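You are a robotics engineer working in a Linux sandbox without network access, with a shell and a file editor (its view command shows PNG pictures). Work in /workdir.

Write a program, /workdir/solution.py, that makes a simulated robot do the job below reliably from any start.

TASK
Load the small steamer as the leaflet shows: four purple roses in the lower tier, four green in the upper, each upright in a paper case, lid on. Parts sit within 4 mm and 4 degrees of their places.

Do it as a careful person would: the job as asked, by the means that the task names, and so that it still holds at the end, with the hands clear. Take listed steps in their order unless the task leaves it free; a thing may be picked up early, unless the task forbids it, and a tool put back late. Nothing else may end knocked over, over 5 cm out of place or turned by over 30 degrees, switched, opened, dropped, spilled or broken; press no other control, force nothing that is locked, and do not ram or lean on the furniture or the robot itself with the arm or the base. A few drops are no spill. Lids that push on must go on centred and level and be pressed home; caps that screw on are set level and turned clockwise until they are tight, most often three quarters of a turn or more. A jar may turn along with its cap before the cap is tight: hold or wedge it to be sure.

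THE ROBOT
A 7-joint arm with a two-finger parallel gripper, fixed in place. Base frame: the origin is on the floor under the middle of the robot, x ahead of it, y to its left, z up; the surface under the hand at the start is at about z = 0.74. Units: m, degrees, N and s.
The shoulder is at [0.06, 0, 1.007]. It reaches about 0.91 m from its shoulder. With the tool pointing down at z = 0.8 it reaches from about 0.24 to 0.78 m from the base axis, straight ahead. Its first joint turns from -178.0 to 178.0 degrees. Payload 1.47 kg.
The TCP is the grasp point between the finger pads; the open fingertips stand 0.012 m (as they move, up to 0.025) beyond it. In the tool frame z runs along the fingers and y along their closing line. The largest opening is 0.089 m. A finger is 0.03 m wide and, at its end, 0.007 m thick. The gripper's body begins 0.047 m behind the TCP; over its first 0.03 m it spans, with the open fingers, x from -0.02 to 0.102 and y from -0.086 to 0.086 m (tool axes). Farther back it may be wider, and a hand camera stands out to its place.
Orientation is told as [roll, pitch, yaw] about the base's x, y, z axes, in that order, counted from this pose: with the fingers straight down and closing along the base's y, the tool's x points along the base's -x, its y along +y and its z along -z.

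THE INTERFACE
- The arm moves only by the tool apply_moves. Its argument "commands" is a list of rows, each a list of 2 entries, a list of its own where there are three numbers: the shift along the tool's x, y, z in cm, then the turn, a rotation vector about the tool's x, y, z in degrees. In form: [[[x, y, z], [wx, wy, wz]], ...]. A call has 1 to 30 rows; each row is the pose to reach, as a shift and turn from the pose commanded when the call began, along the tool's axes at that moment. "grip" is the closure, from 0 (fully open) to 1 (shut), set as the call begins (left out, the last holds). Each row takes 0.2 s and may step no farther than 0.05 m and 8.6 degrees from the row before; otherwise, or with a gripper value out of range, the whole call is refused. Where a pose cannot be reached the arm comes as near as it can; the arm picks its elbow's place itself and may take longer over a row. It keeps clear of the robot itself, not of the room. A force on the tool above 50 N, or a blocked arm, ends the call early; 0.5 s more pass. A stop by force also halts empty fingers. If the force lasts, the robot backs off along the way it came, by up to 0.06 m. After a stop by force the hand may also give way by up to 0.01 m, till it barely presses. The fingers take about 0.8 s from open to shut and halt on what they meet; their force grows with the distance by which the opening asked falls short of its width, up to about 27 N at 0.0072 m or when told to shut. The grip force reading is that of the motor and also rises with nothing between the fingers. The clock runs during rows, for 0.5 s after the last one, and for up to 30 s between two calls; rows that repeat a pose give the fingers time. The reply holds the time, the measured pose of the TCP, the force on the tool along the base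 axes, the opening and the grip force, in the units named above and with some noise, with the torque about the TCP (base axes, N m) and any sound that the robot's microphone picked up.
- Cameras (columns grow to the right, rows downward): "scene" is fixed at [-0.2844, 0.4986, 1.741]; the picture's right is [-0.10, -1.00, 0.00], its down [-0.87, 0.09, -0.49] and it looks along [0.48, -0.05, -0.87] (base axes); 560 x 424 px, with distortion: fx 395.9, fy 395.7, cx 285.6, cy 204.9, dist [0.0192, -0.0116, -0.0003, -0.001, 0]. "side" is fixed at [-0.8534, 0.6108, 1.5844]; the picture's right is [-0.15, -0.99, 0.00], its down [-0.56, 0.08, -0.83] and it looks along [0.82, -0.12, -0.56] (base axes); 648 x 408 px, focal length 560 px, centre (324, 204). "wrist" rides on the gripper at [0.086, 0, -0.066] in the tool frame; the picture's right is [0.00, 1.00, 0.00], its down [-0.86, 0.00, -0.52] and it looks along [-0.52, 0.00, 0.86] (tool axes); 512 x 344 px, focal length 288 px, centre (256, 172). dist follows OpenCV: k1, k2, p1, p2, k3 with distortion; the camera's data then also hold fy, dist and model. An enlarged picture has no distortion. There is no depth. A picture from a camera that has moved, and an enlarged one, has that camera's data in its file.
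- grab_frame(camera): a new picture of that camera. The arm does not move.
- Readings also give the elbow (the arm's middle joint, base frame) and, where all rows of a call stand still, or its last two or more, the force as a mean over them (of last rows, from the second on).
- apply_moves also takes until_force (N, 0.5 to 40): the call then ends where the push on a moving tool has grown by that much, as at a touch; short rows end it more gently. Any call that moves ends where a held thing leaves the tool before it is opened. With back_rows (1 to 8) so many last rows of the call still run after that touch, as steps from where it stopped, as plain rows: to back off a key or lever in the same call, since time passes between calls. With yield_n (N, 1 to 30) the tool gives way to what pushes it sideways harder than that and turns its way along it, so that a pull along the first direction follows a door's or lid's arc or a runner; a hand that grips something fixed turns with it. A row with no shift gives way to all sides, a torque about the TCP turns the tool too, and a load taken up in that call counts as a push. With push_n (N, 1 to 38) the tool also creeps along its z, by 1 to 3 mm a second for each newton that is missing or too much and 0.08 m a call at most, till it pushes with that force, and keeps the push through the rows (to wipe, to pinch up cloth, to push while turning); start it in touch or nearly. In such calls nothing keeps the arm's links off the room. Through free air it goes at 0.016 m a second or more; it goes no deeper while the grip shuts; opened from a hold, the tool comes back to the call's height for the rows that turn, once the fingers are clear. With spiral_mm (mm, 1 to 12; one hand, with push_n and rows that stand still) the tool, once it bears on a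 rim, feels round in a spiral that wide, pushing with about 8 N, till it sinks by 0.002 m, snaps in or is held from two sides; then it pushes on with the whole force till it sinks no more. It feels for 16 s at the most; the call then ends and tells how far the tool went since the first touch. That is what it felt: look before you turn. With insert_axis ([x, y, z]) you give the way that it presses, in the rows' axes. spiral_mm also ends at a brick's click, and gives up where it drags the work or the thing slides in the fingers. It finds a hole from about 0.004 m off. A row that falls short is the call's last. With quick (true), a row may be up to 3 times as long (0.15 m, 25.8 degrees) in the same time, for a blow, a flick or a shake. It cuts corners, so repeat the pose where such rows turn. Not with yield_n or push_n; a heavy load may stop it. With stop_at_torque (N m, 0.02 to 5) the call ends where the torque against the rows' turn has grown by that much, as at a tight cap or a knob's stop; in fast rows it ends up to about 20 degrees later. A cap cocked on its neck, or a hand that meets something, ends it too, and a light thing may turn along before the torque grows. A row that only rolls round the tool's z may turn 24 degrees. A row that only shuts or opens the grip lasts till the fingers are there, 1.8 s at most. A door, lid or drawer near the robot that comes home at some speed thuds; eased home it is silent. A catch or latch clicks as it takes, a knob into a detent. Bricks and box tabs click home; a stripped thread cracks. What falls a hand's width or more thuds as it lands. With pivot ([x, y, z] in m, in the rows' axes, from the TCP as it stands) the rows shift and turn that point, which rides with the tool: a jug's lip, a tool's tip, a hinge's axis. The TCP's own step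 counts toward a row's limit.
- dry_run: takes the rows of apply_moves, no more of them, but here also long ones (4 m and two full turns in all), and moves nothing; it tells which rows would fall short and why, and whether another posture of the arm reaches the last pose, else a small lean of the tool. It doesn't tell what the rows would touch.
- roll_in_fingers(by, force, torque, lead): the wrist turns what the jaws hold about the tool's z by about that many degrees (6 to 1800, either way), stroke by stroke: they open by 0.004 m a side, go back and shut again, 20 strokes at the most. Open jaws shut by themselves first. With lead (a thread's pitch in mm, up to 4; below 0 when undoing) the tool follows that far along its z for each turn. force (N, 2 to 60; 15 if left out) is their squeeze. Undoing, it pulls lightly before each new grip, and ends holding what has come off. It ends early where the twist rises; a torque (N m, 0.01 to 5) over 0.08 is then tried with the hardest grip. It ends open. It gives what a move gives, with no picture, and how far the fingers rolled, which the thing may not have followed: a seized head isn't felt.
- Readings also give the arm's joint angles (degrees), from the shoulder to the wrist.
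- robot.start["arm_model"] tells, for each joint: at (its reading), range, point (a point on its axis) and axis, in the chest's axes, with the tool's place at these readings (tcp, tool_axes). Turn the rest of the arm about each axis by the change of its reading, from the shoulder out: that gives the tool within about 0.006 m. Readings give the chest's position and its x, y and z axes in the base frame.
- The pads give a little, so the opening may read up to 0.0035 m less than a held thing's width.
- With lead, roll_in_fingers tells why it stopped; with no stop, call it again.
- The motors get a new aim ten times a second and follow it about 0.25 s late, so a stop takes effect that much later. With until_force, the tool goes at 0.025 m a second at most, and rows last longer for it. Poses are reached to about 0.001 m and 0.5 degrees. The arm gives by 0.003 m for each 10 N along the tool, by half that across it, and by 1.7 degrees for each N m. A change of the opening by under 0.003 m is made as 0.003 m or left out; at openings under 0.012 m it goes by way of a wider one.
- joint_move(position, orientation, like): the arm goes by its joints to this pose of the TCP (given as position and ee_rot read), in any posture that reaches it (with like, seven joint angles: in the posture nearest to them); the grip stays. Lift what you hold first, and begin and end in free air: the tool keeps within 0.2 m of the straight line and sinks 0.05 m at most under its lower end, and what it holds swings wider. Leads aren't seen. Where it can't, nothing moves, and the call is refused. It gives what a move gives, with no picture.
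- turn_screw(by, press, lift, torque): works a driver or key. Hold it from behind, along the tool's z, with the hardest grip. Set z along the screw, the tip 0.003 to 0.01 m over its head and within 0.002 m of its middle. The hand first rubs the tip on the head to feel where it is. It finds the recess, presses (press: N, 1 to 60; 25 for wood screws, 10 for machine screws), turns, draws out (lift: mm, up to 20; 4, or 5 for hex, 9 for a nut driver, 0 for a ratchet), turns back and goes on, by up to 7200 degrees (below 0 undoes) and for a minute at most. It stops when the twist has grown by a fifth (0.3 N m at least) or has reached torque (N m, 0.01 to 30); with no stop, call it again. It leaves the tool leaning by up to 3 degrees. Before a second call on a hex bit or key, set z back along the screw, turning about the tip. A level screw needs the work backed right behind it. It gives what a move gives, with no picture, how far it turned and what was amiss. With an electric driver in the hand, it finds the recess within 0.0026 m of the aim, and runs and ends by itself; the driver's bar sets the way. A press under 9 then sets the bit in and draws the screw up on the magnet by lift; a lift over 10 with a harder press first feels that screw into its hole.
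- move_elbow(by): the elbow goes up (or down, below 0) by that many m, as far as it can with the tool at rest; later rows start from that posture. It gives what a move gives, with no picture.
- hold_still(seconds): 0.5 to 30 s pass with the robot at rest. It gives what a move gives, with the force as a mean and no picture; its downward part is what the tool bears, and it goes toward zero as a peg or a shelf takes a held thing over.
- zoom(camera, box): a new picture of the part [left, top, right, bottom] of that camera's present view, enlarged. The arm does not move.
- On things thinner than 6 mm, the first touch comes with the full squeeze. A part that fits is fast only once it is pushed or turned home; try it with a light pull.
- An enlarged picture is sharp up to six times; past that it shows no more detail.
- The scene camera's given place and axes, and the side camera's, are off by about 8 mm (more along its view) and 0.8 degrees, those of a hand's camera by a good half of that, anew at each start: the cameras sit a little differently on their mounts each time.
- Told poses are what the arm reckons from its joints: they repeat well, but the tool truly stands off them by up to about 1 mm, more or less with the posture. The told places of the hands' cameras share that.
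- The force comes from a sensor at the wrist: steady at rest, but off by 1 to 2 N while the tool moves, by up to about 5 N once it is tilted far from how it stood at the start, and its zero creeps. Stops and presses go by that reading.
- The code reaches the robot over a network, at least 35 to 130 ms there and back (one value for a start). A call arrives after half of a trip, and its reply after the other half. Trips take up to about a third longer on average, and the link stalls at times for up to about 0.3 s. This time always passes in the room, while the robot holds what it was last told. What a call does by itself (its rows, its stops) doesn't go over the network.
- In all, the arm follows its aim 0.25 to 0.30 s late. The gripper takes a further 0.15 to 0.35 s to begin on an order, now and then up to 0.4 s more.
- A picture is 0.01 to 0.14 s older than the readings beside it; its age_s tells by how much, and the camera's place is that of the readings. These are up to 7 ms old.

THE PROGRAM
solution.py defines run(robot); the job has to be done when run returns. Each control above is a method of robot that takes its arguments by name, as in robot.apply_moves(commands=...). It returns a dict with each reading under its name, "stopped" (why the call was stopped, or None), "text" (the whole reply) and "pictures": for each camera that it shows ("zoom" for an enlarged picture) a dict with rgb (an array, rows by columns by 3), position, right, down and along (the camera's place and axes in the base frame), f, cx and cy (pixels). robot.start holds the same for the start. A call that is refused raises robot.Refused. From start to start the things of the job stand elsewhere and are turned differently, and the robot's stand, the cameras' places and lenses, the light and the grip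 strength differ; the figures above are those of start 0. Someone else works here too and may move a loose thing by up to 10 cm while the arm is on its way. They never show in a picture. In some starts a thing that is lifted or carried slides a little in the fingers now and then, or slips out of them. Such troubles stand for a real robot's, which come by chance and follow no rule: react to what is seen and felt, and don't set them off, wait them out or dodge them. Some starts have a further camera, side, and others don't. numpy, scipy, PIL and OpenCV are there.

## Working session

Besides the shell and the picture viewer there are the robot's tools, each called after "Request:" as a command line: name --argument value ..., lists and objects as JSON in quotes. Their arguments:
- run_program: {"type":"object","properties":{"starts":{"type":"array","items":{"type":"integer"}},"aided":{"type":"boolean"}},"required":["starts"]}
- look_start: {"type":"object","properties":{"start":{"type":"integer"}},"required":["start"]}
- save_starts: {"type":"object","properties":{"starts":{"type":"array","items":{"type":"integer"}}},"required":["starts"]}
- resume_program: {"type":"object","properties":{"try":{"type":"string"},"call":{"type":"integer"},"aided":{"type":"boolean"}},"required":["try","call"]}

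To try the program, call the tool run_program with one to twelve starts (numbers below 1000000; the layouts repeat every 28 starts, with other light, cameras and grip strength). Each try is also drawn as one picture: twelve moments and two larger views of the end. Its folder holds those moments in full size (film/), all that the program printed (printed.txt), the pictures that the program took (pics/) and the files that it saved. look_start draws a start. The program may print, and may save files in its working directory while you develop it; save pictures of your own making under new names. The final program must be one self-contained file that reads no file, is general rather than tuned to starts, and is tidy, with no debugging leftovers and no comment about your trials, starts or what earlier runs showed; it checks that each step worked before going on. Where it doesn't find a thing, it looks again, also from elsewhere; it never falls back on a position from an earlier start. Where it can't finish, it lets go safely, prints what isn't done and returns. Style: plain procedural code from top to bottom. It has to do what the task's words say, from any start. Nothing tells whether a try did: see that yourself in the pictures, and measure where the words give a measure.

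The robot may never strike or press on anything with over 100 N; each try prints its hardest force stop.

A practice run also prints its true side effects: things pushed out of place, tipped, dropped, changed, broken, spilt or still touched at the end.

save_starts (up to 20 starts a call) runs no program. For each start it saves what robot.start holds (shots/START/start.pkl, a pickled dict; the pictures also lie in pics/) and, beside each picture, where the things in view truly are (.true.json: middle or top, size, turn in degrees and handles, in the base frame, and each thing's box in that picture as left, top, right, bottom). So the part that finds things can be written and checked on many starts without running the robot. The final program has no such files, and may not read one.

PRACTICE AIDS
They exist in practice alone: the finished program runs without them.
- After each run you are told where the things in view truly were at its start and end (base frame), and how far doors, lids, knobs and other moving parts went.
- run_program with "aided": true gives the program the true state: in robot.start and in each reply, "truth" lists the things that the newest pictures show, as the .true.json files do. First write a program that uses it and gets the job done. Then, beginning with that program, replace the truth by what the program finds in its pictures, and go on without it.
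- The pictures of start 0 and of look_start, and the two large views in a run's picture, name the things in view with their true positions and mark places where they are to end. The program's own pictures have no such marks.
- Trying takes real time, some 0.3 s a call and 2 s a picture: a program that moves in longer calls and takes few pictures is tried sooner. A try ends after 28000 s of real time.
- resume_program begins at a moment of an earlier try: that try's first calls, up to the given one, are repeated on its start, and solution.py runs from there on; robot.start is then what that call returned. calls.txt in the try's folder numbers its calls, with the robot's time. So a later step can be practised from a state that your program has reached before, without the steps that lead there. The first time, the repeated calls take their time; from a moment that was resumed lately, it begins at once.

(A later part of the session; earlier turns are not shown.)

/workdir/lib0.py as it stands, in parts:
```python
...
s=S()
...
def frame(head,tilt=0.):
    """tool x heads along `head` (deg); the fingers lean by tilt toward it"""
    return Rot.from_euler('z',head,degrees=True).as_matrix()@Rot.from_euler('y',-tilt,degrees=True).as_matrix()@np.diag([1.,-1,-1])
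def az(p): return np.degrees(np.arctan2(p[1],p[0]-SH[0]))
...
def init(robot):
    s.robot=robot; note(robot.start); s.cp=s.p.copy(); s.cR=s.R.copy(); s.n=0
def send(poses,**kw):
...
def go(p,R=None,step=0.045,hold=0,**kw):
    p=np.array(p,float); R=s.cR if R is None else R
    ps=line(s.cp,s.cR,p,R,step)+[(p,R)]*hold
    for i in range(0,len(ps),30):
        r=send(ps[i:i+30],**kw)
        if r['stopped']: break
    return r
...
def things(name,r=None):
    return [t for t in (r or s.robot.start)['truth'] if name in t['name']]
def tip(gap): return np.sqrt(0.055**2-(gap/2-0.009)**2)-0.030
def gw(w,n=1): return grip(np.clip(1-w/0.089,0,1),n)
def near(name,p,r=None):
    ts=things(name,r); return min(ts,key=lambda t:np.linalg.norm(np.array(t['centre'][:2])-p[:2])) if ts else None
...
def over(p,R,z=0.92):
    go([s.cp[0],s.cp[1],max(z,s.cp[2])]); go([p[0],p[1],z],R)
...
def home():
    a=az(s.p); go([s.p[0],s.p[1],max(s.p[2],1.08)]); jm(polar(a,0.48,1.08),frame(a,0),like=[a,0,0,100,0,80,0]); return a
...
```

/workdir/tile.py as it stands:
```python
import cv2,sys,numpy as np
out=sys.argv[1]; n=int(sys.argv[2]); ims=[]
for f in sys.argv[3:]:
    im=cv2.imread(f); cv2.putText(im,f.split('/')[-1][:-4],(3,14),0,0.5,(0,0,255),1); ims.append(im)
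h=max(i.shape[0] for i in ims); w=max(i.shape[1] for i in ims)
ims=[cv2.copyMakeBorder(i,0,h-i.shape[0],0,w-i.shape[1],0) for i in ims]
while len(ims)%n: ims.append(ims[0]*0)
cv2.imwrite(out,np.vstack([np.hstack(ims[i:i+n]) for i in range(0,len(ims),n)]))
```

```bash
cd /workdir; cat runs/015_start*/log.txt
```

```text
rose 0.039 [0.479, 0.169, 0.758]
0.006 [39.6 1.0N k0 s0 dz-1] [39.6 0.9N k0 s0 dz-1] [39.1 0.9N k0 s0 dz0] [39.4 0.6N k1 s1 dz16] [39.6 1.0N k0 s0 dz0]
0.013 [39.6 1.2N k0 s0 dz-0] [39.6 1.0N k1 s1 dz1] [39.6 1.4N k0 s0 dz-0] [39.1 0.1N k1 s1 dz14] [39.6 1.0N k0 s0 dz1]
0.017 [39.1 0.3N k1 s0 dz15] [39.5 0.1N k1 s1 dz16] [39.6 0.6N k0 s0 dz-0] [41.0 0.5N k4 s1 dz11] [39.1 1.1N k0 s0 dz-0]
0.021 [38.9 0.0N k0 s0 dz15] [38.9 0.1N k0 s0 dz14] [38.9 0.1N k0 s1 dz15] [38.9 0.1N k0 s0 dz15] [38.9 0.1N k0 s0 dz15]
0.025 [38.9 0.1N k0 s0 dz15] [38.9 0.1N k0 s0 dz15] [38.9 0.1N k0 s0 dz15] [38.9 0.1N k0 s0 dz16] [38.9 0.1N k0 s0 dz15]
rose 0.0385 [0.515, 0.08, 0.758]
0.006 [38.4 0.2N k1 s0 dz15] [39.1 1.4N k0 s0 dz-0] [39.1 1.1N k0 s0 dz0] [38.9 1.3N k0 s0 dz0] [39.0 1.1N k1 s1 dz16]
0.013 [38.9 1.0N k0 s0 dz0] [38.9 0.7N k1 s1 dz16] [38.9 0.1N k0 s1 dz15] [38.8 0.7N k0 s1 dz15] [38.9 0.8N k0 s0 dz1]
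0.017 [38.9 0.8N k0 s0 dz0] [39.0 0.3N k1 s1 dz16] [38.9 0.9N k0 s0 dz0] [39.1 1.0N k0 s0 dz0] [38.9 0.9N k0 s0 dz0]
0.021 [38.4 0.2N k0 s0 dz15] [38.4 0.0N k0 s0 dz15] [38.4 0.1N k0 s0 dz15] [38.4 0.1N k0 s0 dz15] [38.4 0.1N k0 s0 dz15]
0.025 [38.4 0.1N k0 s0 dz15] [38.4 0.1N k0 s0 dz16] [38.4 0.0N k0 s0 dz15] [38.4 0.1N k0 s0 dz15] [38.4 0.1N k0 s0 dz15]
rose 0.038 [0.534, -0.053, 0.758]
0.006 [37.6 0.0N k0 s0 dz14] [38.4 2.0N k0 s0 dz0] [38.2 1.4N k0 s1 dz15] [38.9 1.2N k0 s0 dz-1] [38.4 1.9N k0 s0 dz0]
0.013 [38.5 0.1N k1 s1 dz15] [38.9 1.6N k0 s0 dz1] [38.4 1.4N k0 s0 dz1] [38.6 0.1N k1 s1 dz15] [38.4 0.2N k1 s1 dz16]
0.017 [38.4 0.9N k0 s0 dz0] [38.4 1.3N k1 s0 dz1] [37.9 1.1N k2 s1 dz16] [37.9 0.2N k1 s1 dz15] [38.4 0.8N k0 s0 dz-0]
0.021 [38.4 0.0N k0 s0 dz16] [38.4 0.1N k0 s0 dz16] [38.4 0.0N k0 s0 dz15] [38.4 0.1N k0 s0 dz15] [38.4 0.1N k0 s0 dz15]
0.025 [38.4 0.1N k0 s0 dz16] [38.2 0.1N k0 s0 dz15] [37.9 0.1N k0 s0 dz15] [38.4 0.1N k0 s0 dz15] [37.9 0.1N k0 s0 dz15]
rose 0.039 [0.4, -0.124, 0.758]
0.006 [39.6 1.3N k0 s0 dz0] [38.9 0.4N k1 s1 dz16] [39.2 0.9N k0 s0 dz0] [39.2 1.1N k0 s0 dz0] [39.2 0.7N k0 s0 dz-0]
0.013 [38.5 0.1N k1 s1 dz14] [38.9 1.1N k0 s0 dz1] [39.2 0.8N k0 s0 dz1] [39.2 0.6N k0 s0 dz-0] [39.6 1.1N k0 s0 dz0]
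0.017 [39.2 0.6N k1 s1 dz15] [37.1 1.0N k0 s0 dz0] [39.2 0.6N k0 s0 dz-1] [39.4 0.8N k0 s0 dz0] [39.2 1.1N k0 s0 dz1]
0.021 [39.2 0.1N k0 s0 dz15] [39.2 0.0N k0 s0 dz15] [38.5 0.2N k1 s1 dz13] [38.5 0.1N k0 s0 dz15] [38.5 0.1N k0 s0 dz15]
0.025 [38.5 0.1N k0 s0 dz15] [38.5 0.0N k0 s0 dz15] [38.5 0.1N k0 s0 dz15] [38.5 0.0N k0 s0 dz15] [38.5 0.1N k0 s0 dz15]
rose 0.0385 [0.361, -0.222, 0.758]
0.006 [38.9 0.9N k0 s0 dz1] [39.0 0.1N k2 s0 dz16] [38.9 0.9N k0 s0 dz1] [39.0 0.3N k1 s1 dz16] [38.9 0.9N k0 s0 dz0]
0.013 [38.9 0.9N k0 s0 dz-0] [38.5 0.4N k1 s1 dz15] [38.9 1.2N k0 s0 dz-0] [38.9 1.1N k0 s0 dz-0] [38.9 0.8N k0 s0 dz0]
0.017 [37.4 1.4N k0 s0 dz1] [38.9 0.9N k0 s0 dz0] [38.9 1.3N k0 s0 dz-0] [38.9 0.2N k1 s1 dz12] [39.2 1.5N k0 s0 dz1]
0.021 [37.4 1.8N k0 s0 dz-0] [38.5 0.1N k0 s0 dz15] [38.5 0.1N k0 s0 dz15] [38.5 0.5N k0 s0 dz15] [38.9 1.1N k0 s0 dz0]
0.025 [38.9 0.1N k0 s0 dz15] [38.9 0.1N k0 s0 dz15] [38.9 0.0N k0 s0 dz15] [38.9 0.0N k0 s0 dz16] [38.9 0.1N k0 s0 dz15]
rose 0.038 [0.489, -0.172, 0.758]
0.006 [38.5 1.5N k0 s0 dz1] [38.9 1.6N k0 s0 dz0] [38.5 1.4N k0 s0 dz1] [38.2 1.4N k0 s0 dz0] [38.9 1.6N k0 s0 dz-0]
0.013 [38.5 1.6N k0 s0 dz1] [38.2 0.8N k0 s1 dz15] [38.5 1.2N k0 s0 dz0] [38.9 1.3N k0 s0 dz0] [38.2 1.4N k0 s0 dz1]
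0.017 [38.5 0.6N k0 s0 dz0] [38.5 1.1N k1 s0 dz1] [38.9 1.4N k0 s0 dz1] [38.2 1.2N k0 s0 dz0] [38.5 1.2N k0 s0 dz0]
0.021 [38.5 0.1N k0 s0 dz14] [37.1 1.8N k0 s0 dz-0] [38.5 1.0N k0 s0 dz-0] [38.2 0.1N k0 s1 dz15] [38.2 0.1N k0 s0 dz16]
0.025 [38.2 0.1N k0 s0 dz15] [38.2 0.1N k0 s0 dz16] [38.2 0.0N k0 s0 dz15] [38.2 0.1N k0 s0 dz16] [38.2 0.1N k0 s0 dz15]
rose 0.039 [0.479, 0.169, 0.758]
0.006 [39.7 1.2N k0 s0 dz1] [38.7 0.9N k1 s0 dz1] [39.2 0.9N k0 s0 dz0] [39.2 1.3N k1 s0 dz-0] [39.7 1.1N k0 s0 dz-1]
0.013 [38.7 1.6N k0 s0 dz0] [38.7 0.9N k0 s0 dz0] [39.2 1.1N k0 s0 dz0] [39.2 1.1N k0 s0 dz0] [39.2 0.9N k0 s0 dz0]
0.017 [39.2 0.4N k1 s1 dz16] [39.2 0.9N k0 s0 dz-0] [39.2 0.9N k0 s0 dz-0] [38.7 0.2N k0 s1 dz15] [39.2 1.0N k0 s0 dz0]
0.021 [38.7 0.9N k1 s1 dz15] [38.7 0.1N k0 s0 dz14] [38.7 0.3N k0 s0 dz15] [38.7 0.0N k0 s1 dz16] [38.7 0.2N k0 s0 dz15]
0.025 [38.7 0.0N k0 s0 dz15] [38.7 0.1N k0 s0 dz15] [38.7 0.0N k0 s0 dz15] [38.7 0.1N k0 s0 dz16] [38.7 0.1N k0 s0 dz15]
rose 0.0385 [0.515, 0.08, 0.758]
0.006 [38.4 1.2N k0 s0 dz-0] [39.2 1.4N k0 s0 dz0] [38.4 1.6N k0 s0 dz0] [38.7 1.6N k0 s0 dz1] [38.7 1.0N k0 s0 dz0]
0.013 [38.1 1.4N k0 s0 dz-1] [38.7 1.2N k0 s0 dz0] [39.2 1.7N k0 s0 dz1] [38.7 1.5N k0 s0 dz0] [38.7 0.8N k0 s0 dz-0]
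0.017 [38.1 0.2N k1 s1 dz15] [38.4 1.0N k0 s0 dz-0] [38.7 0.7N k0 s0 dz-1] [38.7 1.0N k0 s0 dz1] [38.7 1.0N k0 s0 dz1]
0.021 [38.7 0.0N k0 s0 dz14] [38.7 0.1N k0 s0 dz15] [38.7 0.1N k0 s0 dz16] [38.7 0.1N k0 s0 dz16] [38.7 0.1N k0 s0 dz15]
0.025 [38.7 0.1N k0 s0 dz15] [38.7 0.1N k0 s0 dz15] [38.7 0.0N k0 s0 dz15] [38.7 0.1N k0 s0 dz15] [38.7 0.1N k0 s0 dz15]
rose 0.038 [0.534, -0.053, 0.758]
0.006 [37.6 0.1N k0 s0 dz16] [38.4 1.6N k0 s0 dz1] [38.4 1.8N k0 s0 dz1] [38.7 1.6N k0 s0 dz0] [38.1 1.5N k0 s0 dz-0]
0.013 [38.4 1.4N k0 s0 dz0] [38.4 1.7N k0 s0 dz0] [38.1 0.1N k0 s1 dz16] [38.4 0.9N k0 s0 dz-0] [38.1 0.1N k1 s0 dz16]
0.017 [36.5 1.6N k0 s0 dz1] [37.1 1.4N k0 s0 dz1] [38.1 1.2N k1 s0 dz-0] [38.4 0.9N k0 s0 dz0] [38.1 0.6N k0 s0 dz0]
0.021 [38.1 0.1N k0 s0 dz15] [38.1 0.2N k0 s0 dz15] [38.1 0.1N k0 s0 dz15] [38.1 0.1N k0 s0 dz15] [38.1 0.2N k0 s0 dz15]
0.025 [38.1 0.1N k0 s0 dz16] [38.1 0.0N k0 s0 dz14] [38.1 0.0N k0 s0 dz15] [38.1 0.1N k0 s0 dz15] [38.1 0.1N k0 s0 dz15]
```

```bash
cd /workdir; grep -il rose runs/0{04,05,06,07,08,11}*/printed.txt; grep -h -i "rose" runs/0{04,05,06,11}*/printed.txt | cut -c1-220 | head -30; grep -n -i -A12 "rose" runs/011_start3/solution.py | tail -30 | cut -c1-260; python tile.py v/a.png 3 runs/006_start3/rosew0.04.png runs/006_start3/casew0.052.png runs/006_start3/rose0.039.png
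```

```text
runs/006_start3/printed.txt
runs/007_start3/printed.txt
runs/011_start3/printed.txt
rose 0.048 0.0483 0.1 [-0.2, 0.7, 0.2]
rose 0.045 0.0451 0.1 [-0.2, 0.7, 0.2]
rose 0.042 0.0424 0.2 [-0.4, 0.4, 0.3]
rose 0.039 0.038 2.4 [-0.6, 0.8, 1.5]
   truth purple dough rose [0.43, -0.109, 0.788] -102.0 0 [0.77, 0.806] [0.042, 0.042, 0.036] tcp [ 0.4294 -0.1085  0.8127] gap 0.038 gf 1.7
   truth purple dough rose [0.43, -0.108, 0.758] -102.0 0 [0.74, 0.776] [0.042, 0.042, 0.036] tcp [ 0.4291 -0.1081  0.7825] gap 0.0596 gf 0.0
rose 0.041 0.0412 0.2 [-0.3, 0.2, 0.3]
   truth purple dough rose [0.443, -0.234, 0.789] 64.0 0 [0.771, 0.807] [0.042, 0.042, 0.036] tcp [ 0.4422 -0.2337  0.8127] gap 0.0412 gf 0.5
   truth purple dough rose [0.442, -0.234, 0.758] 65.0 0 [0.74, 0.776] [0.042, 0.042, 0.036] tcp [ 0.4418 -0.2333  0.7825] gap 0.0601 gf 0.1
rose 0.04 0.0393 0.8 [-0.8, 0.0, 0.8]
   truth purple dough rose [0.565, -0.116, 0.788] -10.0 0 [0.77, 0.806] [0.042, 0.042, 0.036] tcp [ 0.5638 -0.1155  0.8125] gap 0.0393 gf 1.4
   truth purple dough rose [0.565, -0.115, 0.758] -9.0 0 [0.74, 0.776] [0.042, 0.042, 0.036] tcp [ 0.5642 -0.1151  0.7823] gap 0.0601 gf 0.0
rose 0.0395 0.0393 1.4
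rose 0.036 0.0323 17.4
rose 0.05 0.0496 0.1
rose 0.0375 0.0376 0.6
rose 0.05 0.0496 0.0
rose 0.035 0.0353 1.5
rose 0.05 0.05 0.0
96:        r=gw(w); print('rose',w,s.gap,r['grip_force'])
97-    n=U(-89+90); P=np.array([0.715,-0.24,0])-n*0.0835
98-    over(P,frame(-89)); gw(0.018); go([P[0],P[1],0.807]); grip(1,2); go(s.cp+[0,0,0.1])
99-    n=U(-95+90); u=U(-95); C=np.array([0.7328,0.076,0.876]); P=C-n*0.0835
100-    go([P[0],P[1],s.cp[2]],frame(-95))
101-    for a,b,y in ((2,0,0),(3.5,0,0),(5,0,0),(-2,0,0),(-3.5,0,0),(-5,0,0),(0,2,0),(0,3.5,0),(0,5,0),(0,0,2),(0,0,3.5),(0,0,0)):
102-        Q=C+n*a/1000+u*b/1000-U(-5+y)*0.0835
103-        go(Q,frame(-95+y)); r=go(Q-[0,0,0.024],step=0.002,until_force=5); r=note(robot.hold_still(seconds=0.5)); print('nest',a,b,y,'dz',round((s.p[2]-0.857)*1000,1),'dxy',((s.p-Q)[:2]*1000).round(1),r['ft_force'],r['moment'])
104-        if (a,b,y)!=(0,0,0): go(Q,frame(-95+y))
105-    gw(0.018); go(s.cp+[0,0,0.08]); t=tell('tier'); tell('pan')
106-    C=np.array([*t['centre'][:2],0.802])
107-    for h,sg,w,up in ((-50,-1,0.060,0.007),(40,-1,0.060,0.003),(40,-1,0.048,0.020)):
108-        go([*(C-U(h)*0.025)[:2],0.93],frame(h)); gw(w); go(C-U(h)*0.025+[0,0,up+tip(w)])
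```

View /workdir/v/a.png

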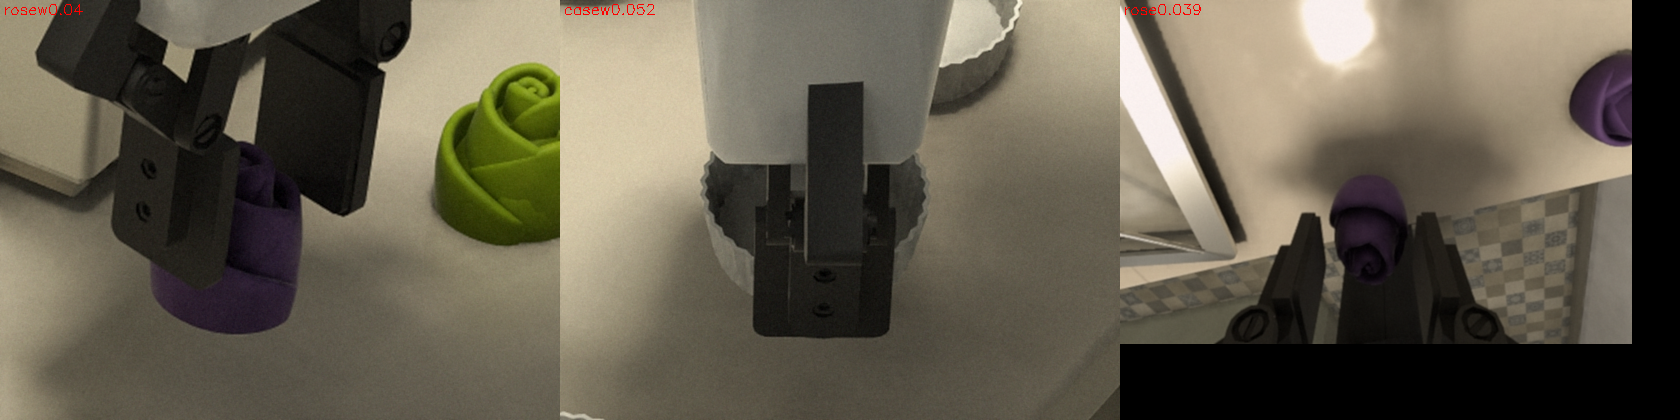

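```bash
cd /workdir; cat > exp.py <<'E'
def run(robot):
    init(robot); p0=s.p.copy(); home()
    k=int(round(p0[0]*1000))
    ws={167:(0.037,0.036),402:(0.035,0.034)}.get(k,(0.033,0.031))
    out=open('log.txt','w')
    for name,w in zip(('purple','green'),ws):
      t=min(things(name),key=lambda t:np.linalg.norm(np.array(t['centre'])-SH))
      P=np.array(t['centre'][:2]); over(P,frame(az(P)),0.88); gw(0.054); print(name,w,t['centre'],file=out)
      for up in (0.005,0.010,0.015):
        log=[]
        for k in range(7):
            R=frame(az(P)+7*k-21)
            go([*P,0.74+up+tip(0.038)],R); z0=s.p[2]
            r=gw(w); g=[s.gap]; f=[r['grip_force']]; st=0
            for d in ([0,0,0.015],[0.0,0.02,0],[0,-0.02,0]):
                r=go(s.cp+d); g.append(s.gap); f.append(r['grip_force']); st+=bool(r['stopped'])
            t=near('rose',s.p,robot.grab_frame(camera='wrist')); slip=(s.p[2]-z0)-(t['centre'][2]-0.758)
            g=np.array(g)*1000
            log.append(f"[{np.median(g):.1f} {np.median(f):.1f}/{max(f):.0f}N k{int((abs(g-np.median(g))>1.1).sum())} s{st} dz{slip*1000:.0f}]")
            if t['centre'][2]>0.76: go([s.p[0],s.p[1],s.p[2]-(t['centre'][2]-0.7585)])
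            gw(0.056); P=np.array(t['centre'][:2])
            if np.linalg.norm(P-s.p[:2])>0.005: over(P,R,0.83)
            if t['tilt']>20: print('tipped',file=out); break
        print(up,*log,file=out,flush=True)
        if t['tilt']>20: break
      print(t,file=out)
      go(s.cp+[0,0,0.08])
    out.close()
E
cat lib0.py exp.py > solution.py
```

```text
(no output)
```

Request:
run_program --starts '[13,23,3]' --aided true

```text
start 13: the program ran to its end; ended at 296 s after 345 calls; force stops 0; side effects: none; picture: runs/016_start13/film.png
truly, at the start (base frame, m): small steamer pan middle [0.475, 0.418, 0.77], turned -57.0 degrees; small steamer tier middle [0.265, 0.592, 0.776], turned -50.0 degrees; paper case middle [-0.036, 0.527, 0.748], turned -84.0 degrees; purple dough rose middle [0.515, 0.08, 0.758], turned -18.0 degrees; paper case middle [0.229, 0.393, 0.748], turned 41.0 degrees; purple dough rose middle [0.479, 0.169, 0.758], turned -25.0 degrees; paper case middle [0.183, 0.808, 0.748], turned -2.0 degrees; purple dough rose middle [0.658, -0.15, 0.758], turned 12.0 degrees; paper case middle [0.112, 0.529, 0.748], turned 17.0 degrees; purple dough rose middle [0.581, 0.037, 0.758], turned -16.0 degrees; small steamer tier middle [0.646, 0.215, 0.776], turned -45.0 degrees; paper case middle [0.158, 0.313, 0.748], turned 70.0 degrees; green dough rose middle [0.534, -0.053, 0.758], turned 31.0 degrees; paper case middle [0.135, 0.406, 0.748], turned -41.0 degrees; green dough rose middle [0.759, 0.07, 0.758], turned 92.0 degrees; paper case middle [0.034, 0.47, 0.748], turned -122.0 degrees
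truly, at the end (base frame, m): small steamer pan middle [0.475, 0.418, 0.77], turned -57.0 degrees; small steamer tier middle [0.265, 0.592, 0.776], turned -50.0 degrees; paper case middle [-0.036, 0.527, 0.748], turned -84.0 degrees; purple dough rose middle [0.515, 0.08, 0.758], turned -18.0 degrees; paper case middle [0.229, 0.393, 0.748], turned 41.0 degrees; purple dough rose middle [0.475, 0.168, 0.758], turned -16.0 degrees; paper case middle [0.183, 0.808, 0.748], turned -2.0 degrees; purple dough rose middle [0.658, -0.15, 0.758], turned 12.0 degrees; paper case middle [0.112, 0.529, 0.748], turned 17.0 degrees; purple dough rose middle [0.581, 0.037, 0.758], turned -16.0 degrees; small steamer tier middle [0.646, 0.215, 0.776], turned -45.0 degrees; paper case middle [0.158, 0.313, 0.748], turned 70.0 degrees; green dough rose middle [0.476, -0.019, 0.758], turned 33.0 degrees; paper case middle [0.135, 0.406, 0.748], turned -41.0 degrees; green dough rose middle [0.759, 0.07, 0.758], turned 92.0 degrees; paper case middle [0.034, 0.47, 0.748], turned -122.0 degrees

start 23: the program ran to its end; ended at 319 s after 342 calls; force stops 0; side effects: mini rose purple broken; picture: runs/016_start23/film.png
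truly, at the start (base frame, m): small steamer pan middle [0.66, 0.065, 0.77], turned -93.0 degrees; small steamer tier middle [0.631, 0.324, 0.776], turned 92.0 degrees; paper case middle [0.476, 0.236, 0.748], turned -85.0 degrees; purple dough rose middle [0.4, -0.124, 0.758], turned -9.0 degrees; paper case middle [0.35, 0.304, 0.748], turned -106.0 degrees; purple dough rose middle [0.361, -0.222, 0.758], turned -95.0 degrees; paper case middle [0.674, 0.498, 0.748], turned 130.0 degrees; purple dough rose middle [0.601, -0.49, 0.758], turned -11.0 degrees; paper case middle [0.447, 0.362, 0.748], turned -161.0 degrees; purple dough rose middle [0.489, -0.172, 0.758], turned -1.0 degrees; small steamer tier middle [0.633, -0.189, 0.776], turned -87.0 degrees; paper case middle [0.357, 0.216, 0.748], turned -147.0 degrees; green dough rose middle [0.494, -0.308, 0.758], turned -65.0 degrees; paper case middle [0.429, 0.476, 0.748], turned -18.0 degrees; green dough rose middle [0.633, -0.407, 0.758], turned 35.0 degrees; paper case middle [0.329, 0.413, 0.748], turned -147.0 degrees
truly, at the end (base frame, m): small steamer pan middle [0.66, 0.065, 0.77], turned -93.0 degrees; small steamer tier middle [0.631, 0.324, 0.776], turned 92.0 degrees; paper case middle [0.476, 0.236, 0.748], turned -85.0 degrees; purple dough rose middle [0.397, -0.131, 0.758], turned -15.0 degrees; paper case middle [0.35, 0.304, 0.748], turned -106.0 degrees; purple dough rose middle [0.361, -0.222, 0.758], turned -95.0 degrees; paper case middle [0.674, 0.498, 0.748], turned 130.0 degrees; purple dough rose middle [0.601, -0.49, 0.758], turned -11.0 degrees; paper case middle [0.447, 0.362, 0.748], turned -161.0 degrees; purple dough rose middle [0.489, -0.172, 0.758], turned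 -1.0 degrees; small steamer tier middle [0.633, -0.189, 0.776], turned -87.0 degrees; paper case middle [0.357, 0.216, 0.748], turned -147.0 degrees; green dough rose middle [0.497, -0.303, 0.758], turned -89.0 degrees; paper case middle [0.429, 0.476, 0.748], turned -18.0 degrees; green dough rose middle [0.633, -0.407, 0.758], turned 35.0 degrees; paper case middle [0.329, 0.413, 0.748], turned -147.0 degrees

start 3: the program ran to its end; ended at 314 s after 338 calls; force stops 0; side effects: mini rose purple broken; mini rose green broken; picture: runs/016_start3/film.png
truly, at the start (base frame, m): small steamer pan middle [0.733, 0.076, 0.77], turned -95.0 degrees; small steamer tier middle [0.728, 0.337, 0.776], turned -97.0 degrees; paper case middle [0.575, 0.231, 0.748], turned -22.0 degrees; purple dough rose middle [0.43, -0.108, 0.758], turned -103.0 degrees; paper case middle [0.453, 0.577, 0.748], turned 17.0 degrees; purple dough rose middle [0.565, -0.115, 0.758], turned -10.0 degrees; paper case middle [0.62, 0.647, 0.748], turned 85.0 degrees; purple dough rose middle [0.49, -0.453, 0.758], turned -96.0 degrees; paper case middle [0.579, 0.366, 0.748], turned 111.0 degrees; purple dough rose middle [0.443, -0.233, 0.758], turned 64.0 degrees; small steamer tier middle [0.715, -0.24, 0.776], turned -89.0 degrees; paper case middle [0.485, 0.209, 0.748], turned 85.0 degrees; green dough rose middle [0.546, -0.231, 0.758], turned -73.0 degrees; paper case middle [0.449, 0.302, 0.748], turned 57.0 degrees; green dough rose middle [0.515, -0.314, 0.758], turned 47.0 degrees; paper case middle [0.453, 0.395, 0.748], turned -70.0 degrees
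truly, at the end (base frame, m): small steamer pan middle [0.733, 0.076, 0.77], turned -95.0 degrees; small steamer tier middle [0.728, 0.337, 0.776], turned -97.0 degrees; paper case middle [0.575, 0.231, 0.748], turned -22.0 degrees; purple dough rose middle [0.431, -0.108, 0.758], turned -113.0 degrees; paper case middle [0.453, 0.577, 0.748], turned 17.0 degrees; purple dough rose middle [0.565, -0.115, 0.758], turned -10.0 degrees; paper case middle [0.62, 0.647, 0.748], turned 85.0 degrees; purple dough rose middle [0.49, -0.453, 0.758], turned -96.0 degrees; paper case middle [0.579, 0.366, 0.748], turned 111.0 degrees; purple dough rose middle [0.443, -0.233, 0.758], turned 64.0 degrees; small steamer tier middle [0.715, -0.24, 0.776], turned -89.0 degrees; paper case middle [0.485, 0.209, 0.748], turned 85.0 degrees; green dough rose middle [0.548, -0.224, 0.758], turned -75.0 degrees; paper case middle [0.449, 0.302, 0.748], turned 57.0 degrees; green dough rose middle [0.515, -0.314, 0.758], turned 47.0 degrees; paper case middle [0.453, 0.395, 0.748], turned -70.0 degrees
```

```bash
cd /workdir; cat runs/016_start*/log.txt
```

```text
purple 0.037 [0.479, 0.169, 0.758]
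0.005 [37.9 2.1/3N k0 s0 dz-1] [37.9 2.1/2N k0 s0 dz0] [37.6 2.0/3N k0 s0 dz0] [37.6 2.1/4N k0 s0 dz0] [37.9 1.6/2N k0 s0 dz1] [37.9 2.1/3N k0 s0 dz-0] [37.6 2.0/2N k0 s0 dz1]
0.01 [37.6 2.4/3N k0 s0 dz0] [38.0 1.7/2N k1 s1 dz15] [37.6 1.5/2N k0 s0 dz1] [37.2 0.9/2N k0 s0 dz-1] [37.9 1.6/2N k0 s0 dz0] [37.6 2.0/3N k0 s0 dz-0] [37.9 1.5/3N k0 s1 dz4]
0.015 [37.6 1.7/3N k0 s0 dz0] [37.2 0.1/2N k1 s1 dz15] [37.9 1.5/2N k0 s0 dz0] [37.6 1.5/3N k0 s0 dz0] [37.6 1.2/1N k0 s0 dz-1] [37.6 1.9/3N k0 s0 dz0] [37.9 1.5/2N k0 s0 dz1]
{'name': 'purple dough rose', 'centre': [0.475, 0.168, 0.772], 'size': [0.042, 0.042, 0.036], 'yaw': -16.0, 'tilt': 0, 'foot_top_z': [0.754, 0.79]}
green 0.036 [0.534, -0.053, 0.758]
0.005 [36.0 0.1/0N k0 s0 dz15] [37.2 2.4/3N k0 s0 dz-0] [36.7 2.3/4N k0 s0 dz0] [37.2 2.9/4N k0 s0 dz0] [37.2 2.6/3N k0 s0 dz0] [37.2 2.4/3N k0 s0 dz0] [36.7 2.2/3N k0 s0 dz0]
0.01 [37.2 2.7/3N k0 s0 dz0] [37.2 2.3/3N k0 s0 dz0] [37.2 3.0/4N k0 s0 dz0] [37.2 2.6/3N k0 s0 dz0] [37.2 2.5/3N k0 s0 dz1] [37.2 2.1/3N k0 s0 dz1] [37.2 2.3/3N k0 s0 dz0]
0.015 [37.2 2.7/3N k0 s0 dz0] [37.2 2.8/3N k0 s0 dz0] [37.2 2.2/4N k0 s0 dz1] [37.2 2.6/4N k0 s0 dz1] [37.2 2.5/4N k0 s0 dz0] [37.2 2.2/3N k0 s0 dz1] [36.7 2.0/2N k0 s0 dz1]
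{'name': 'green dough rose', 'centre': [0.476, -0.02, 0.772], 'size': [0.042, 0.042, 0.036], 'yaw': 33.0, 'tilt': 0, 'foot_top_z': [0.754, 0.79]}
purple 0.035 [0.4, -0.124, 0.758]
0.005 [36.4 3.9/4N k0 s0 dz-0] [36.5 3.2/4N k0 s0 dz1] [36.4 2.5/6N k0 s1 dz15] [36.4 3.2/4N k0 s0 dz-1] [36.4 3.6/4N k0 s0 dz-0] [36.4 3.3/4N k0 s0 dz1] [36.4 2.8/3N k0 s0 dz1]
0.01 [36.7 3.3/4N k0 s0 dz1] [36.0 3.2/3N k0 s0 dz1] [36.0 2.9/3N k0 s0 dz0] [36.4 3.4/4N k0 s0 dz-0] [36.4 3.2/4N k0 s0 dz-0] [36.7 2.7/3N k0 s0 dz0] [36.0 1.4/4N k2 s1 dz15]
0.015 [36.0 2.6/3N k0 s0 dz0] [35.6 2.2/2N k0 s0 dz1] [35.3 2.2/2N k0 s0 dz-0] [36.0 1.9/2N k0 s0 dz1] [35.6 2.2/3N k0 s0 dz0] [35.6 2.0/4N k1 s0 dz0] [34.9 0.1/2N k1 s1 dz15]
{'name': 'purple dough rose', 'centre': [0.397, -0.131, 0.758], 'size': [0.042, 0.042, 0.036], 'yaw': -15.0, 'tilt': 0, 'foot_top_z': [0.74, 0.776]}
green 0.034 [0.494, -0.308, 0.758]
0.005 [35.6 4.3/5N k0 s0 dz0] [35.6 3.2/4N k0 s0 dz0] [36.0 3.7/4N k0 s0 dz-0] [35.6 4.6/5N k0 s0 dz1] [36.0 3.6/4N k0 s0 dz-0] [35.3 4.1/5N k0 s0 dz1] [35.6 4.0/5N k0 s0 dz0]
0.01 [36.0 3.4/4N k0 s0 dz1] [35.3 3.5/4N k0 s0 dz0] [35.6 3.8/4N k0 s0 dz1] [36.0 3.8/4N k0 s0 dz0] [35.6 4.1/5N k0 s0 dz1] [35.6 3.1/4N k0 s0 dz1] [36.0 3.8/4N k0 s0 dz0]
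0.015 [35.6 3.8/4N k0 s0 dz1] [35.6 3.4/4N k0 s0 dz1] [33.5 0.4/4N k1 s1 dz15] [35.6 4.2/5N k0 s0 dz1] [36.0 3.8/4N k0 s0 dz1] [35.6 4.2/4N k0 s0 dz1] [35.3 3.2/4N k0 s0 dz1]
{'name': 'green dough rose', 'centre': [0.496, -0.303, 0.772], 'size': [0.042, 0.042, 0.036], 'yaw': -89.0, 'tilt': 0, 'foot_top_z': [0.754, 0.79]}
purple 0.033 [0.43, -0.108, 0.758]
0.005 [34.9 5.8/6N k0 s0 dz0] [33.2 0.8/16N k1 s1 dz16] [32.8 1.5/2N k0 s0 dz0] [33.6 0.5/1N k0 s0 dz0] [33.2 0.8/1N k0 s0 dz0] [33.6 1.0/1N k1 s1 dz2] [33.6 0.7/1N k0 s0 dz-0]
0.01 [33.6 0.8/1N k0 s0 dz0] [32.8 0.6/1N k0 s0 dz0] [33.2 0.9/1N k0 s0 dz0] [33.2 0.7/1N k0 s0 dz-0] [32.8 0.7/1N k0 s0 dz0] [33.2 0.6/1N k0 s0 dz-0] [31.9 1.5/2N k0 s1 dz1]
0.015 [33.2 1.0/1N k0 s0 dz1] [33.2 0.4/13N k1 s1 dz15] [32.8 0.3/1N k0 s0 dz0] [33.2 0.6/1N k0 s0 dz0] [32.8 1.6/3N k0 s0 dz0] [33.6 1.7/3N k0 s0 dz0] [32.3 3.5/4N k0 s0 dz0]
{'name': 'purple dough rose', 'centre': [0.432, -0.108, 0.773], 'size': [0.042, 0.042, 0.036], 'yaw': -113.0, 'tilt': 0, 'foot_top_z': [0.755, 0.791]}
green 0.031 [0.546, -0.231, 0.758]
0.005 [33.2 7.4/8N k0 s0 dz-0] [32.1 6.7/15N k1 s1 dz15] [31.9 4.5/9N k1 s1 dz15] [32.3 5.2/5N k0 s0 dz1] [31.9 2.6/10N k0 s0 dz13] [31.5 3.2/4N k0 s0 dz0] [31.5 2.0/21N k1 s1 dz15]
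0.01 [31.3 2.0/2N k1 s0 dz0] [31.3 2.1/2N k1 s0 dz1] [31.5 1.6/2N k0 s0 dz1] [30.2 0.6/3N k0 s1 dz15] [31.3 1.1/2N k0 s0 dz0] [30.9 1.1/11N k1 s1 dz15] [31.5 1.9/2N k0 s0 dz0]
0.015 [31.3 1.8/2N k0 s0 dz0] [30.4 1.6/3N k0 s0 dz1] [30.9 1.5/2N k0 s0 dz-0] [31.3 1.5/2N k0 s0 dz0] [31.3 0.1/15N k1 s1 dz15] [31.3 0.8/1N k0 s0 dz0] [32.3 0.2/13N k1 s1 dz15]
{'name': 'green dough rose', 'centre': [0.548, -0.224, 0.758], 'size': [0.042, 0.042, 0.036], 'yaw': -75.0, 'tilt': 0, 'foot_top_z': [0.74, 0.776]}
```

```bash
cd /workdir; cat > exp.py <<'E'
def run(robot):
    init(robot); home()
    out=open('log.txt','w')
    ros=[t for t in things('rose') if 0.45<np.hypot(t['centre'][0]-0.06,t['centre'][1])<0.7]
    Ps=[np.array(t['centre'][:2]) for t in ros]; n=0
    for rep in range(3):
      for tilt,up,w in ((0,0.008,0.0365),(12,0.008,0.0365),(0,0.008,0.039),(0,0.015,0.0365)):
        i=n%len(Ps); n+=1; P=Ps[i]; R=frame(az(P),tilt)
        T=lambda P:np.array([*P,0.74+up+0.015*np.sin(np.radians(tilt))])-R[:,2]*tip(0.038)
        over(P,R,0.86); gw(0.056); P=np.array(near('rose',np.r_[P,0],robot.grab_frame(camera='wrist'))['centre'][:2]); over(T(P),R,0.86); go(T(P)); z0=s.p[2]
        r=gw(w); log=[f'{s.gap*1000:.1f}/{r["grip_force"]}']; r=go(s.cp+[0,0,0.012]); log.append(f'{s.gap*1000:.1f}/{r["grip_force"]}'+('S' if r['stopped'] else ''))
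        c=s.cp.copy()
        for k in range(14):
            if r['grip_force']<0.35 and s.gap<w+0.0006: break
            r=send([(c+R[:,1]*0.008*np.sin(j*np.pi/5)+[0,0,0.006*(1-np.cos(j*np.pi/5))],R) for j in range(1,11)])
            log.append(f'{s.gap*1000:.1f}/{r["grip_force"]}'+('S' if r['stopped'] else ''))
        t=near('rose',s.p,robot.grab_frame(camera='wrist')); slip=(s.p[2]-z0)-(t['centre'][2]-0.758)
        print(i,tilt,up,w,*log,f'dz{slip*1000:.0f} tilt',t['tilt'],file=out,flush=True)
        if t['centre'][2]>0.76: go([s.p[0],s.p[1],s.p[2]-(t['centre'][2]-0.7585)])
        gw(0.056); Ps[i]=np.array(t['centre'][:2]); go(s.cp+[0,0,0.06])
    out.close()
E
cat lib0.py exp.py > solution.py
```

```text
(no output)
```

Request:
run_program --starts '[13,23,3]' --aided true

```text
start 13: the program ran to its end; ended at 572 s after 326 calls; force stops 0; side effects: none; picture: runs/017_start13/film.png
truly, at the start (base frame, m): small steamer pan middle [0.475, 0.418, 0.77], turned -57.0 degrees; small steamer tier middle [0.265, 0.592, 0.776], turned -50.0 degrees; paper case middle [-0.036, 0.527, 0.748], turned -84.0 degrees; purple dough rose middle [0.515, 0.08, 0.758], turned -18.0 degrees; paper case middle [0.229, 0.393, 0.748], turned 41.0 degrees; purple dough rose middle [0.479, 0.169, 0.758], turned -25.0 degrees; paper case middle [0.183, 0.808, 0.748], turned -2.0 degrees; purple dough rose middle [0.658, -0.15, 0.758], turned 12.0 degrees; paper case middle [0.112, 0.529, 0.748], turned 17.0 degrees; purple dough rose middle [0.581, 0.037, 0.758], turned -16.0 degrees; small steamer tier middle [0.646, 0.215, 0.776], turned -45.0 degrees; paper case middle [0.158, 0.313, 0.748], turned 70.0 degrees; green dough rose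 middle [0.534, -0.053, 0.758], turned 31.0 degrees; paper case middle [0.135, 0.406, 0.748], turned -41.0 degrees; green dough rose middle [0.759, 0.07, 0.758], turned 92.0 degrees; paper case middle [0.034, 0.47, 0.748], turned -122.0 degrees
truly, at the end (base frame, m): small steamer pan middle [0.475, 0.418, 0.77], turned -57.0 degrees; small steamer tier middle [0.265, 0.592, 0.776], turned -50.0 degrees; paper case middle [-0.036, 0.527, 0.748], turned -84.0 degrees; purple dough rose middle [0.515, 0.081, 0.758], turned -17.0 degrees; paper case middle [0.229, 0.393, 0.748], turned 41.0 degrees; purple dough rose middle [0.479, 0.168, 0.758], turned -23.0 degrees; paper case middle [0.183, 0.808, 0.748], turned -2.0 degrees; purple dough rose middle [0.659, -0.15, 0.758], turned 11.0 degrees; paper case middle [0.112, 0.529, 0.748], turned 17.0 degrees; purple dough rose middle [0.581, 0.038, 0.758], turned -14.0 degrees; small steamer tier middle [0.646, 0.215, 0.776], turned -45.0 degrees; paper case middle [0.158, 0.313, 0.748], turned 70.0 degrees; green dough rose middle [0.535, -0.053, 0.758], turned 32.0 degrees; paper case middle [0.135, 0.406, 0.748], turned -41.0 degrees; green dough rose middle [0.759, 0.07, 0.758], turned 92.0 degrees; paper case middle [0.034, 0.47, 0.748], turned -122.0 degrees

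start 23: the program ran to its end; ended at 577 s after 319 calls; force stops 0; side effects: none; picture: runs/017_start23/film.png
truly, at the start (base frame, m): small steamer pan middle [0.66, 0.065, 0.77], turned -93.0 degrees; small steamer tier middle [0.631, 0.324, 0.776], turned 92.0 degrees; paper case middle [0.476, 0.236, 0.748], turned -85.0 degrees; purple dough rose middle [0.4, -0.124, 0.758], turned -9.0 degrees; paper case middle [0.35, 0.304, 0.748], turned -106.0 degrees; purple dough rose middle [0.361, -0.222, 0.758], turned -95.0 degrees; paper case middle [0.674, 0.498, 0.748], turned 130.0 degrees; purple dough rose middle [0.601, -0.49, 0.758], turned -11.0 degrees; paper case middle [0.447, 0.362, 0.748], turned -161.0 degrees; purple dough rose middle [0.489, -0.172, 0.758], turned -1.0 degrees; small steamer tier middle [0.633, -0.189, 0.776], turned -87.0 degrees; paper case middle [0.357, 0.216, 0.748], turned -147.0 degrees; green dough rose middle [0.494, -0.308, 0.758], turned -65.0 degrees; paper case middle [0.429, 0.476, 0.748], turned -18.0 degrees; green dough rose middle [0.633, -0.407, 0.758], turned 35.0 degrees; paper case middle [0.329, 0.413, 0.748], turned -147.0 degrees
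truly, at the end (base frame, m): small steamer pan middle [0.66, 0.065, 0.77], turned -93.0 degrees; small steamer tier middle [0.631, 0.324, 0.776], turned 92.0 degrees; paper case middle [0.476, 0.236, 0.748], turned -85.0 degrees; purple dough rose middle [0.4, -0.124, 0.758], turned -9.0 degrees; paper case middle [0.35, 0.304, 0.748], turned -106.0 degrees; purple dough rose middle [0.361, -0.222, 0.758], turned -95.0 degrees; paper case middle [0.674, 0.498, 0.748], turned 130.0 degrees; purple dough rose middle [0.601, -0.49, 0.758], turned -11.0 degrees; paper case middle [0.447, 0.362, 0.748], turned -161.0 degrees; purple dough rose middle [0.488, -0.17, 0.758], turned -7.0 degrees; small steamer tier middle [0.633, -0.189, 0.776], turned -87.0 degrees; paper case middle [0.357, 0.216, 0.748], turned -147.0 degrees; green dough rose middle [0.494, -0.31, 0.758], turned -62.0 degrees; paper case middle [0.429, 0.476, 0.748], turned -18.0 degrees; green dough rose middle [0.633, -0.407, 0.758], turned 35.0 degrees; paper case middle [0.329, 0.413, 0.748], turned -147.0 degrees
SHORT [ 1.4 -1.4  4.3] [-0.4 -0.2 -0. ] [-29.   21.   -6.  126.3   5.2  20.4  -3.8] chest axes: [[1.0, 0.0, 0.0001], [0.0, 1.0, 0.0], [-0.0001, 0.0, 1.0]]
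SHORT [-1.2  1.3 -3.6] [ 0.5  0.  -0. ] [-29.9  21.7  -5.1 126.5   6.2  20.3  -4.8] chest axes: [[1.0, 0.0, 0.0], [0.0, 1.0, 0.0], [0.0, 0.0, 1.0]]

start 3: the program ran to its end; ended at 485 s after 287 calls; force stops 0; side effects: mini rose purple broken; mini rose green broken; picture: runs/017_start3/film.png
truly, at the start (base frame, m): small steamer pan middle [0.733, 0.076, 0.77], turned -95.0 degrees; small steamer tier middle [0.728, 0.337, 0.776], turned -97.0 degrees; paper case middle [0.575, 0.231, 0.748], turned -22.0 degrees; purple dough rose middle [0.43, -0.108, 0.758], turned -103.0 degrees; paper case middle [0.453, 0.577, 0.748], turned 17.0 degrees; purple dough rose middle [0.565, -0.115, 0.758], turned -10.0 degrees; paper case middle [0.62, 0.647, 0.748], turned 85.0 degrees; purple dough rose middle [0.49, -0.453, 0.758], turned -96.0 degrees; paper case middle [0.579, 0.366, 0.748], turned 111.0 degrees; purple dough rose middle [0.443, -0.233, 0.758], turned 64.0 degrees; small steamer tier middle [0.715, -0.24, 0.776], turned -89.0 degrees; paper case middle [0.485, 0.209, 0.748], turned 85.0 degrees; green dough rose middle [0.546, -0.231, 0.758], turned -73.0 degrees; paper case middle [0.449, 0.302, 0.748], turned 57.0 degrees; green dough rose middle [0.515, -0.314, 0.758], turned 47.0 degrees; paper case middle [0.453, 0.395, 0.748], turned -70.0 degrees
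truly, at the end (base frame, m): small steamer pan middle [0.733, 0.076, 0.77], turned -95.0 degrees; small steamer tier middle [0.728, 0.337, 0.776], turned -97.0 degrees; paper case middle [0.575, 0.231, 0.748], turned -22.0 degrees; purple dough rose middle [0.43, -0.108, 0.758], turned -103.0 degrees; paper case middle [0.453, 0.577, 0.748], turned 17.0 degrees; purple dough rose middle [0.562, -0.122, 0.758], turned 2.0 degrees; paper case middle [0.62, 0.647, 0.748], turned 85.0 degrees; purple dough rose middle [0.486, -0.457, 0.758], turned -92.0 degrees; paper case middle [0.579, 0.366, 0.748], turned 111.0 degrees; purple dough rose middle [0.443, -0.233, 0.758], turned 64.0 degrees; small steamer tier middle [0.715, -0.24, 0.776], turned -89.0 degrees; paper case middle [0.485, 0.209, 0.748], turned 85.0 degrees; green dough rose middle [0.546, -0.233, 0.758], turned -71.0 degrees; paper case middle [0.449, 0.302, 0.748], turned 57.0 degrees; green dough rose middle [0.515, -0.316, 0.758], turned 41.0 degrees; paper case middle [0.453, 0.395, 0.748], turned -70.0 degrees
```

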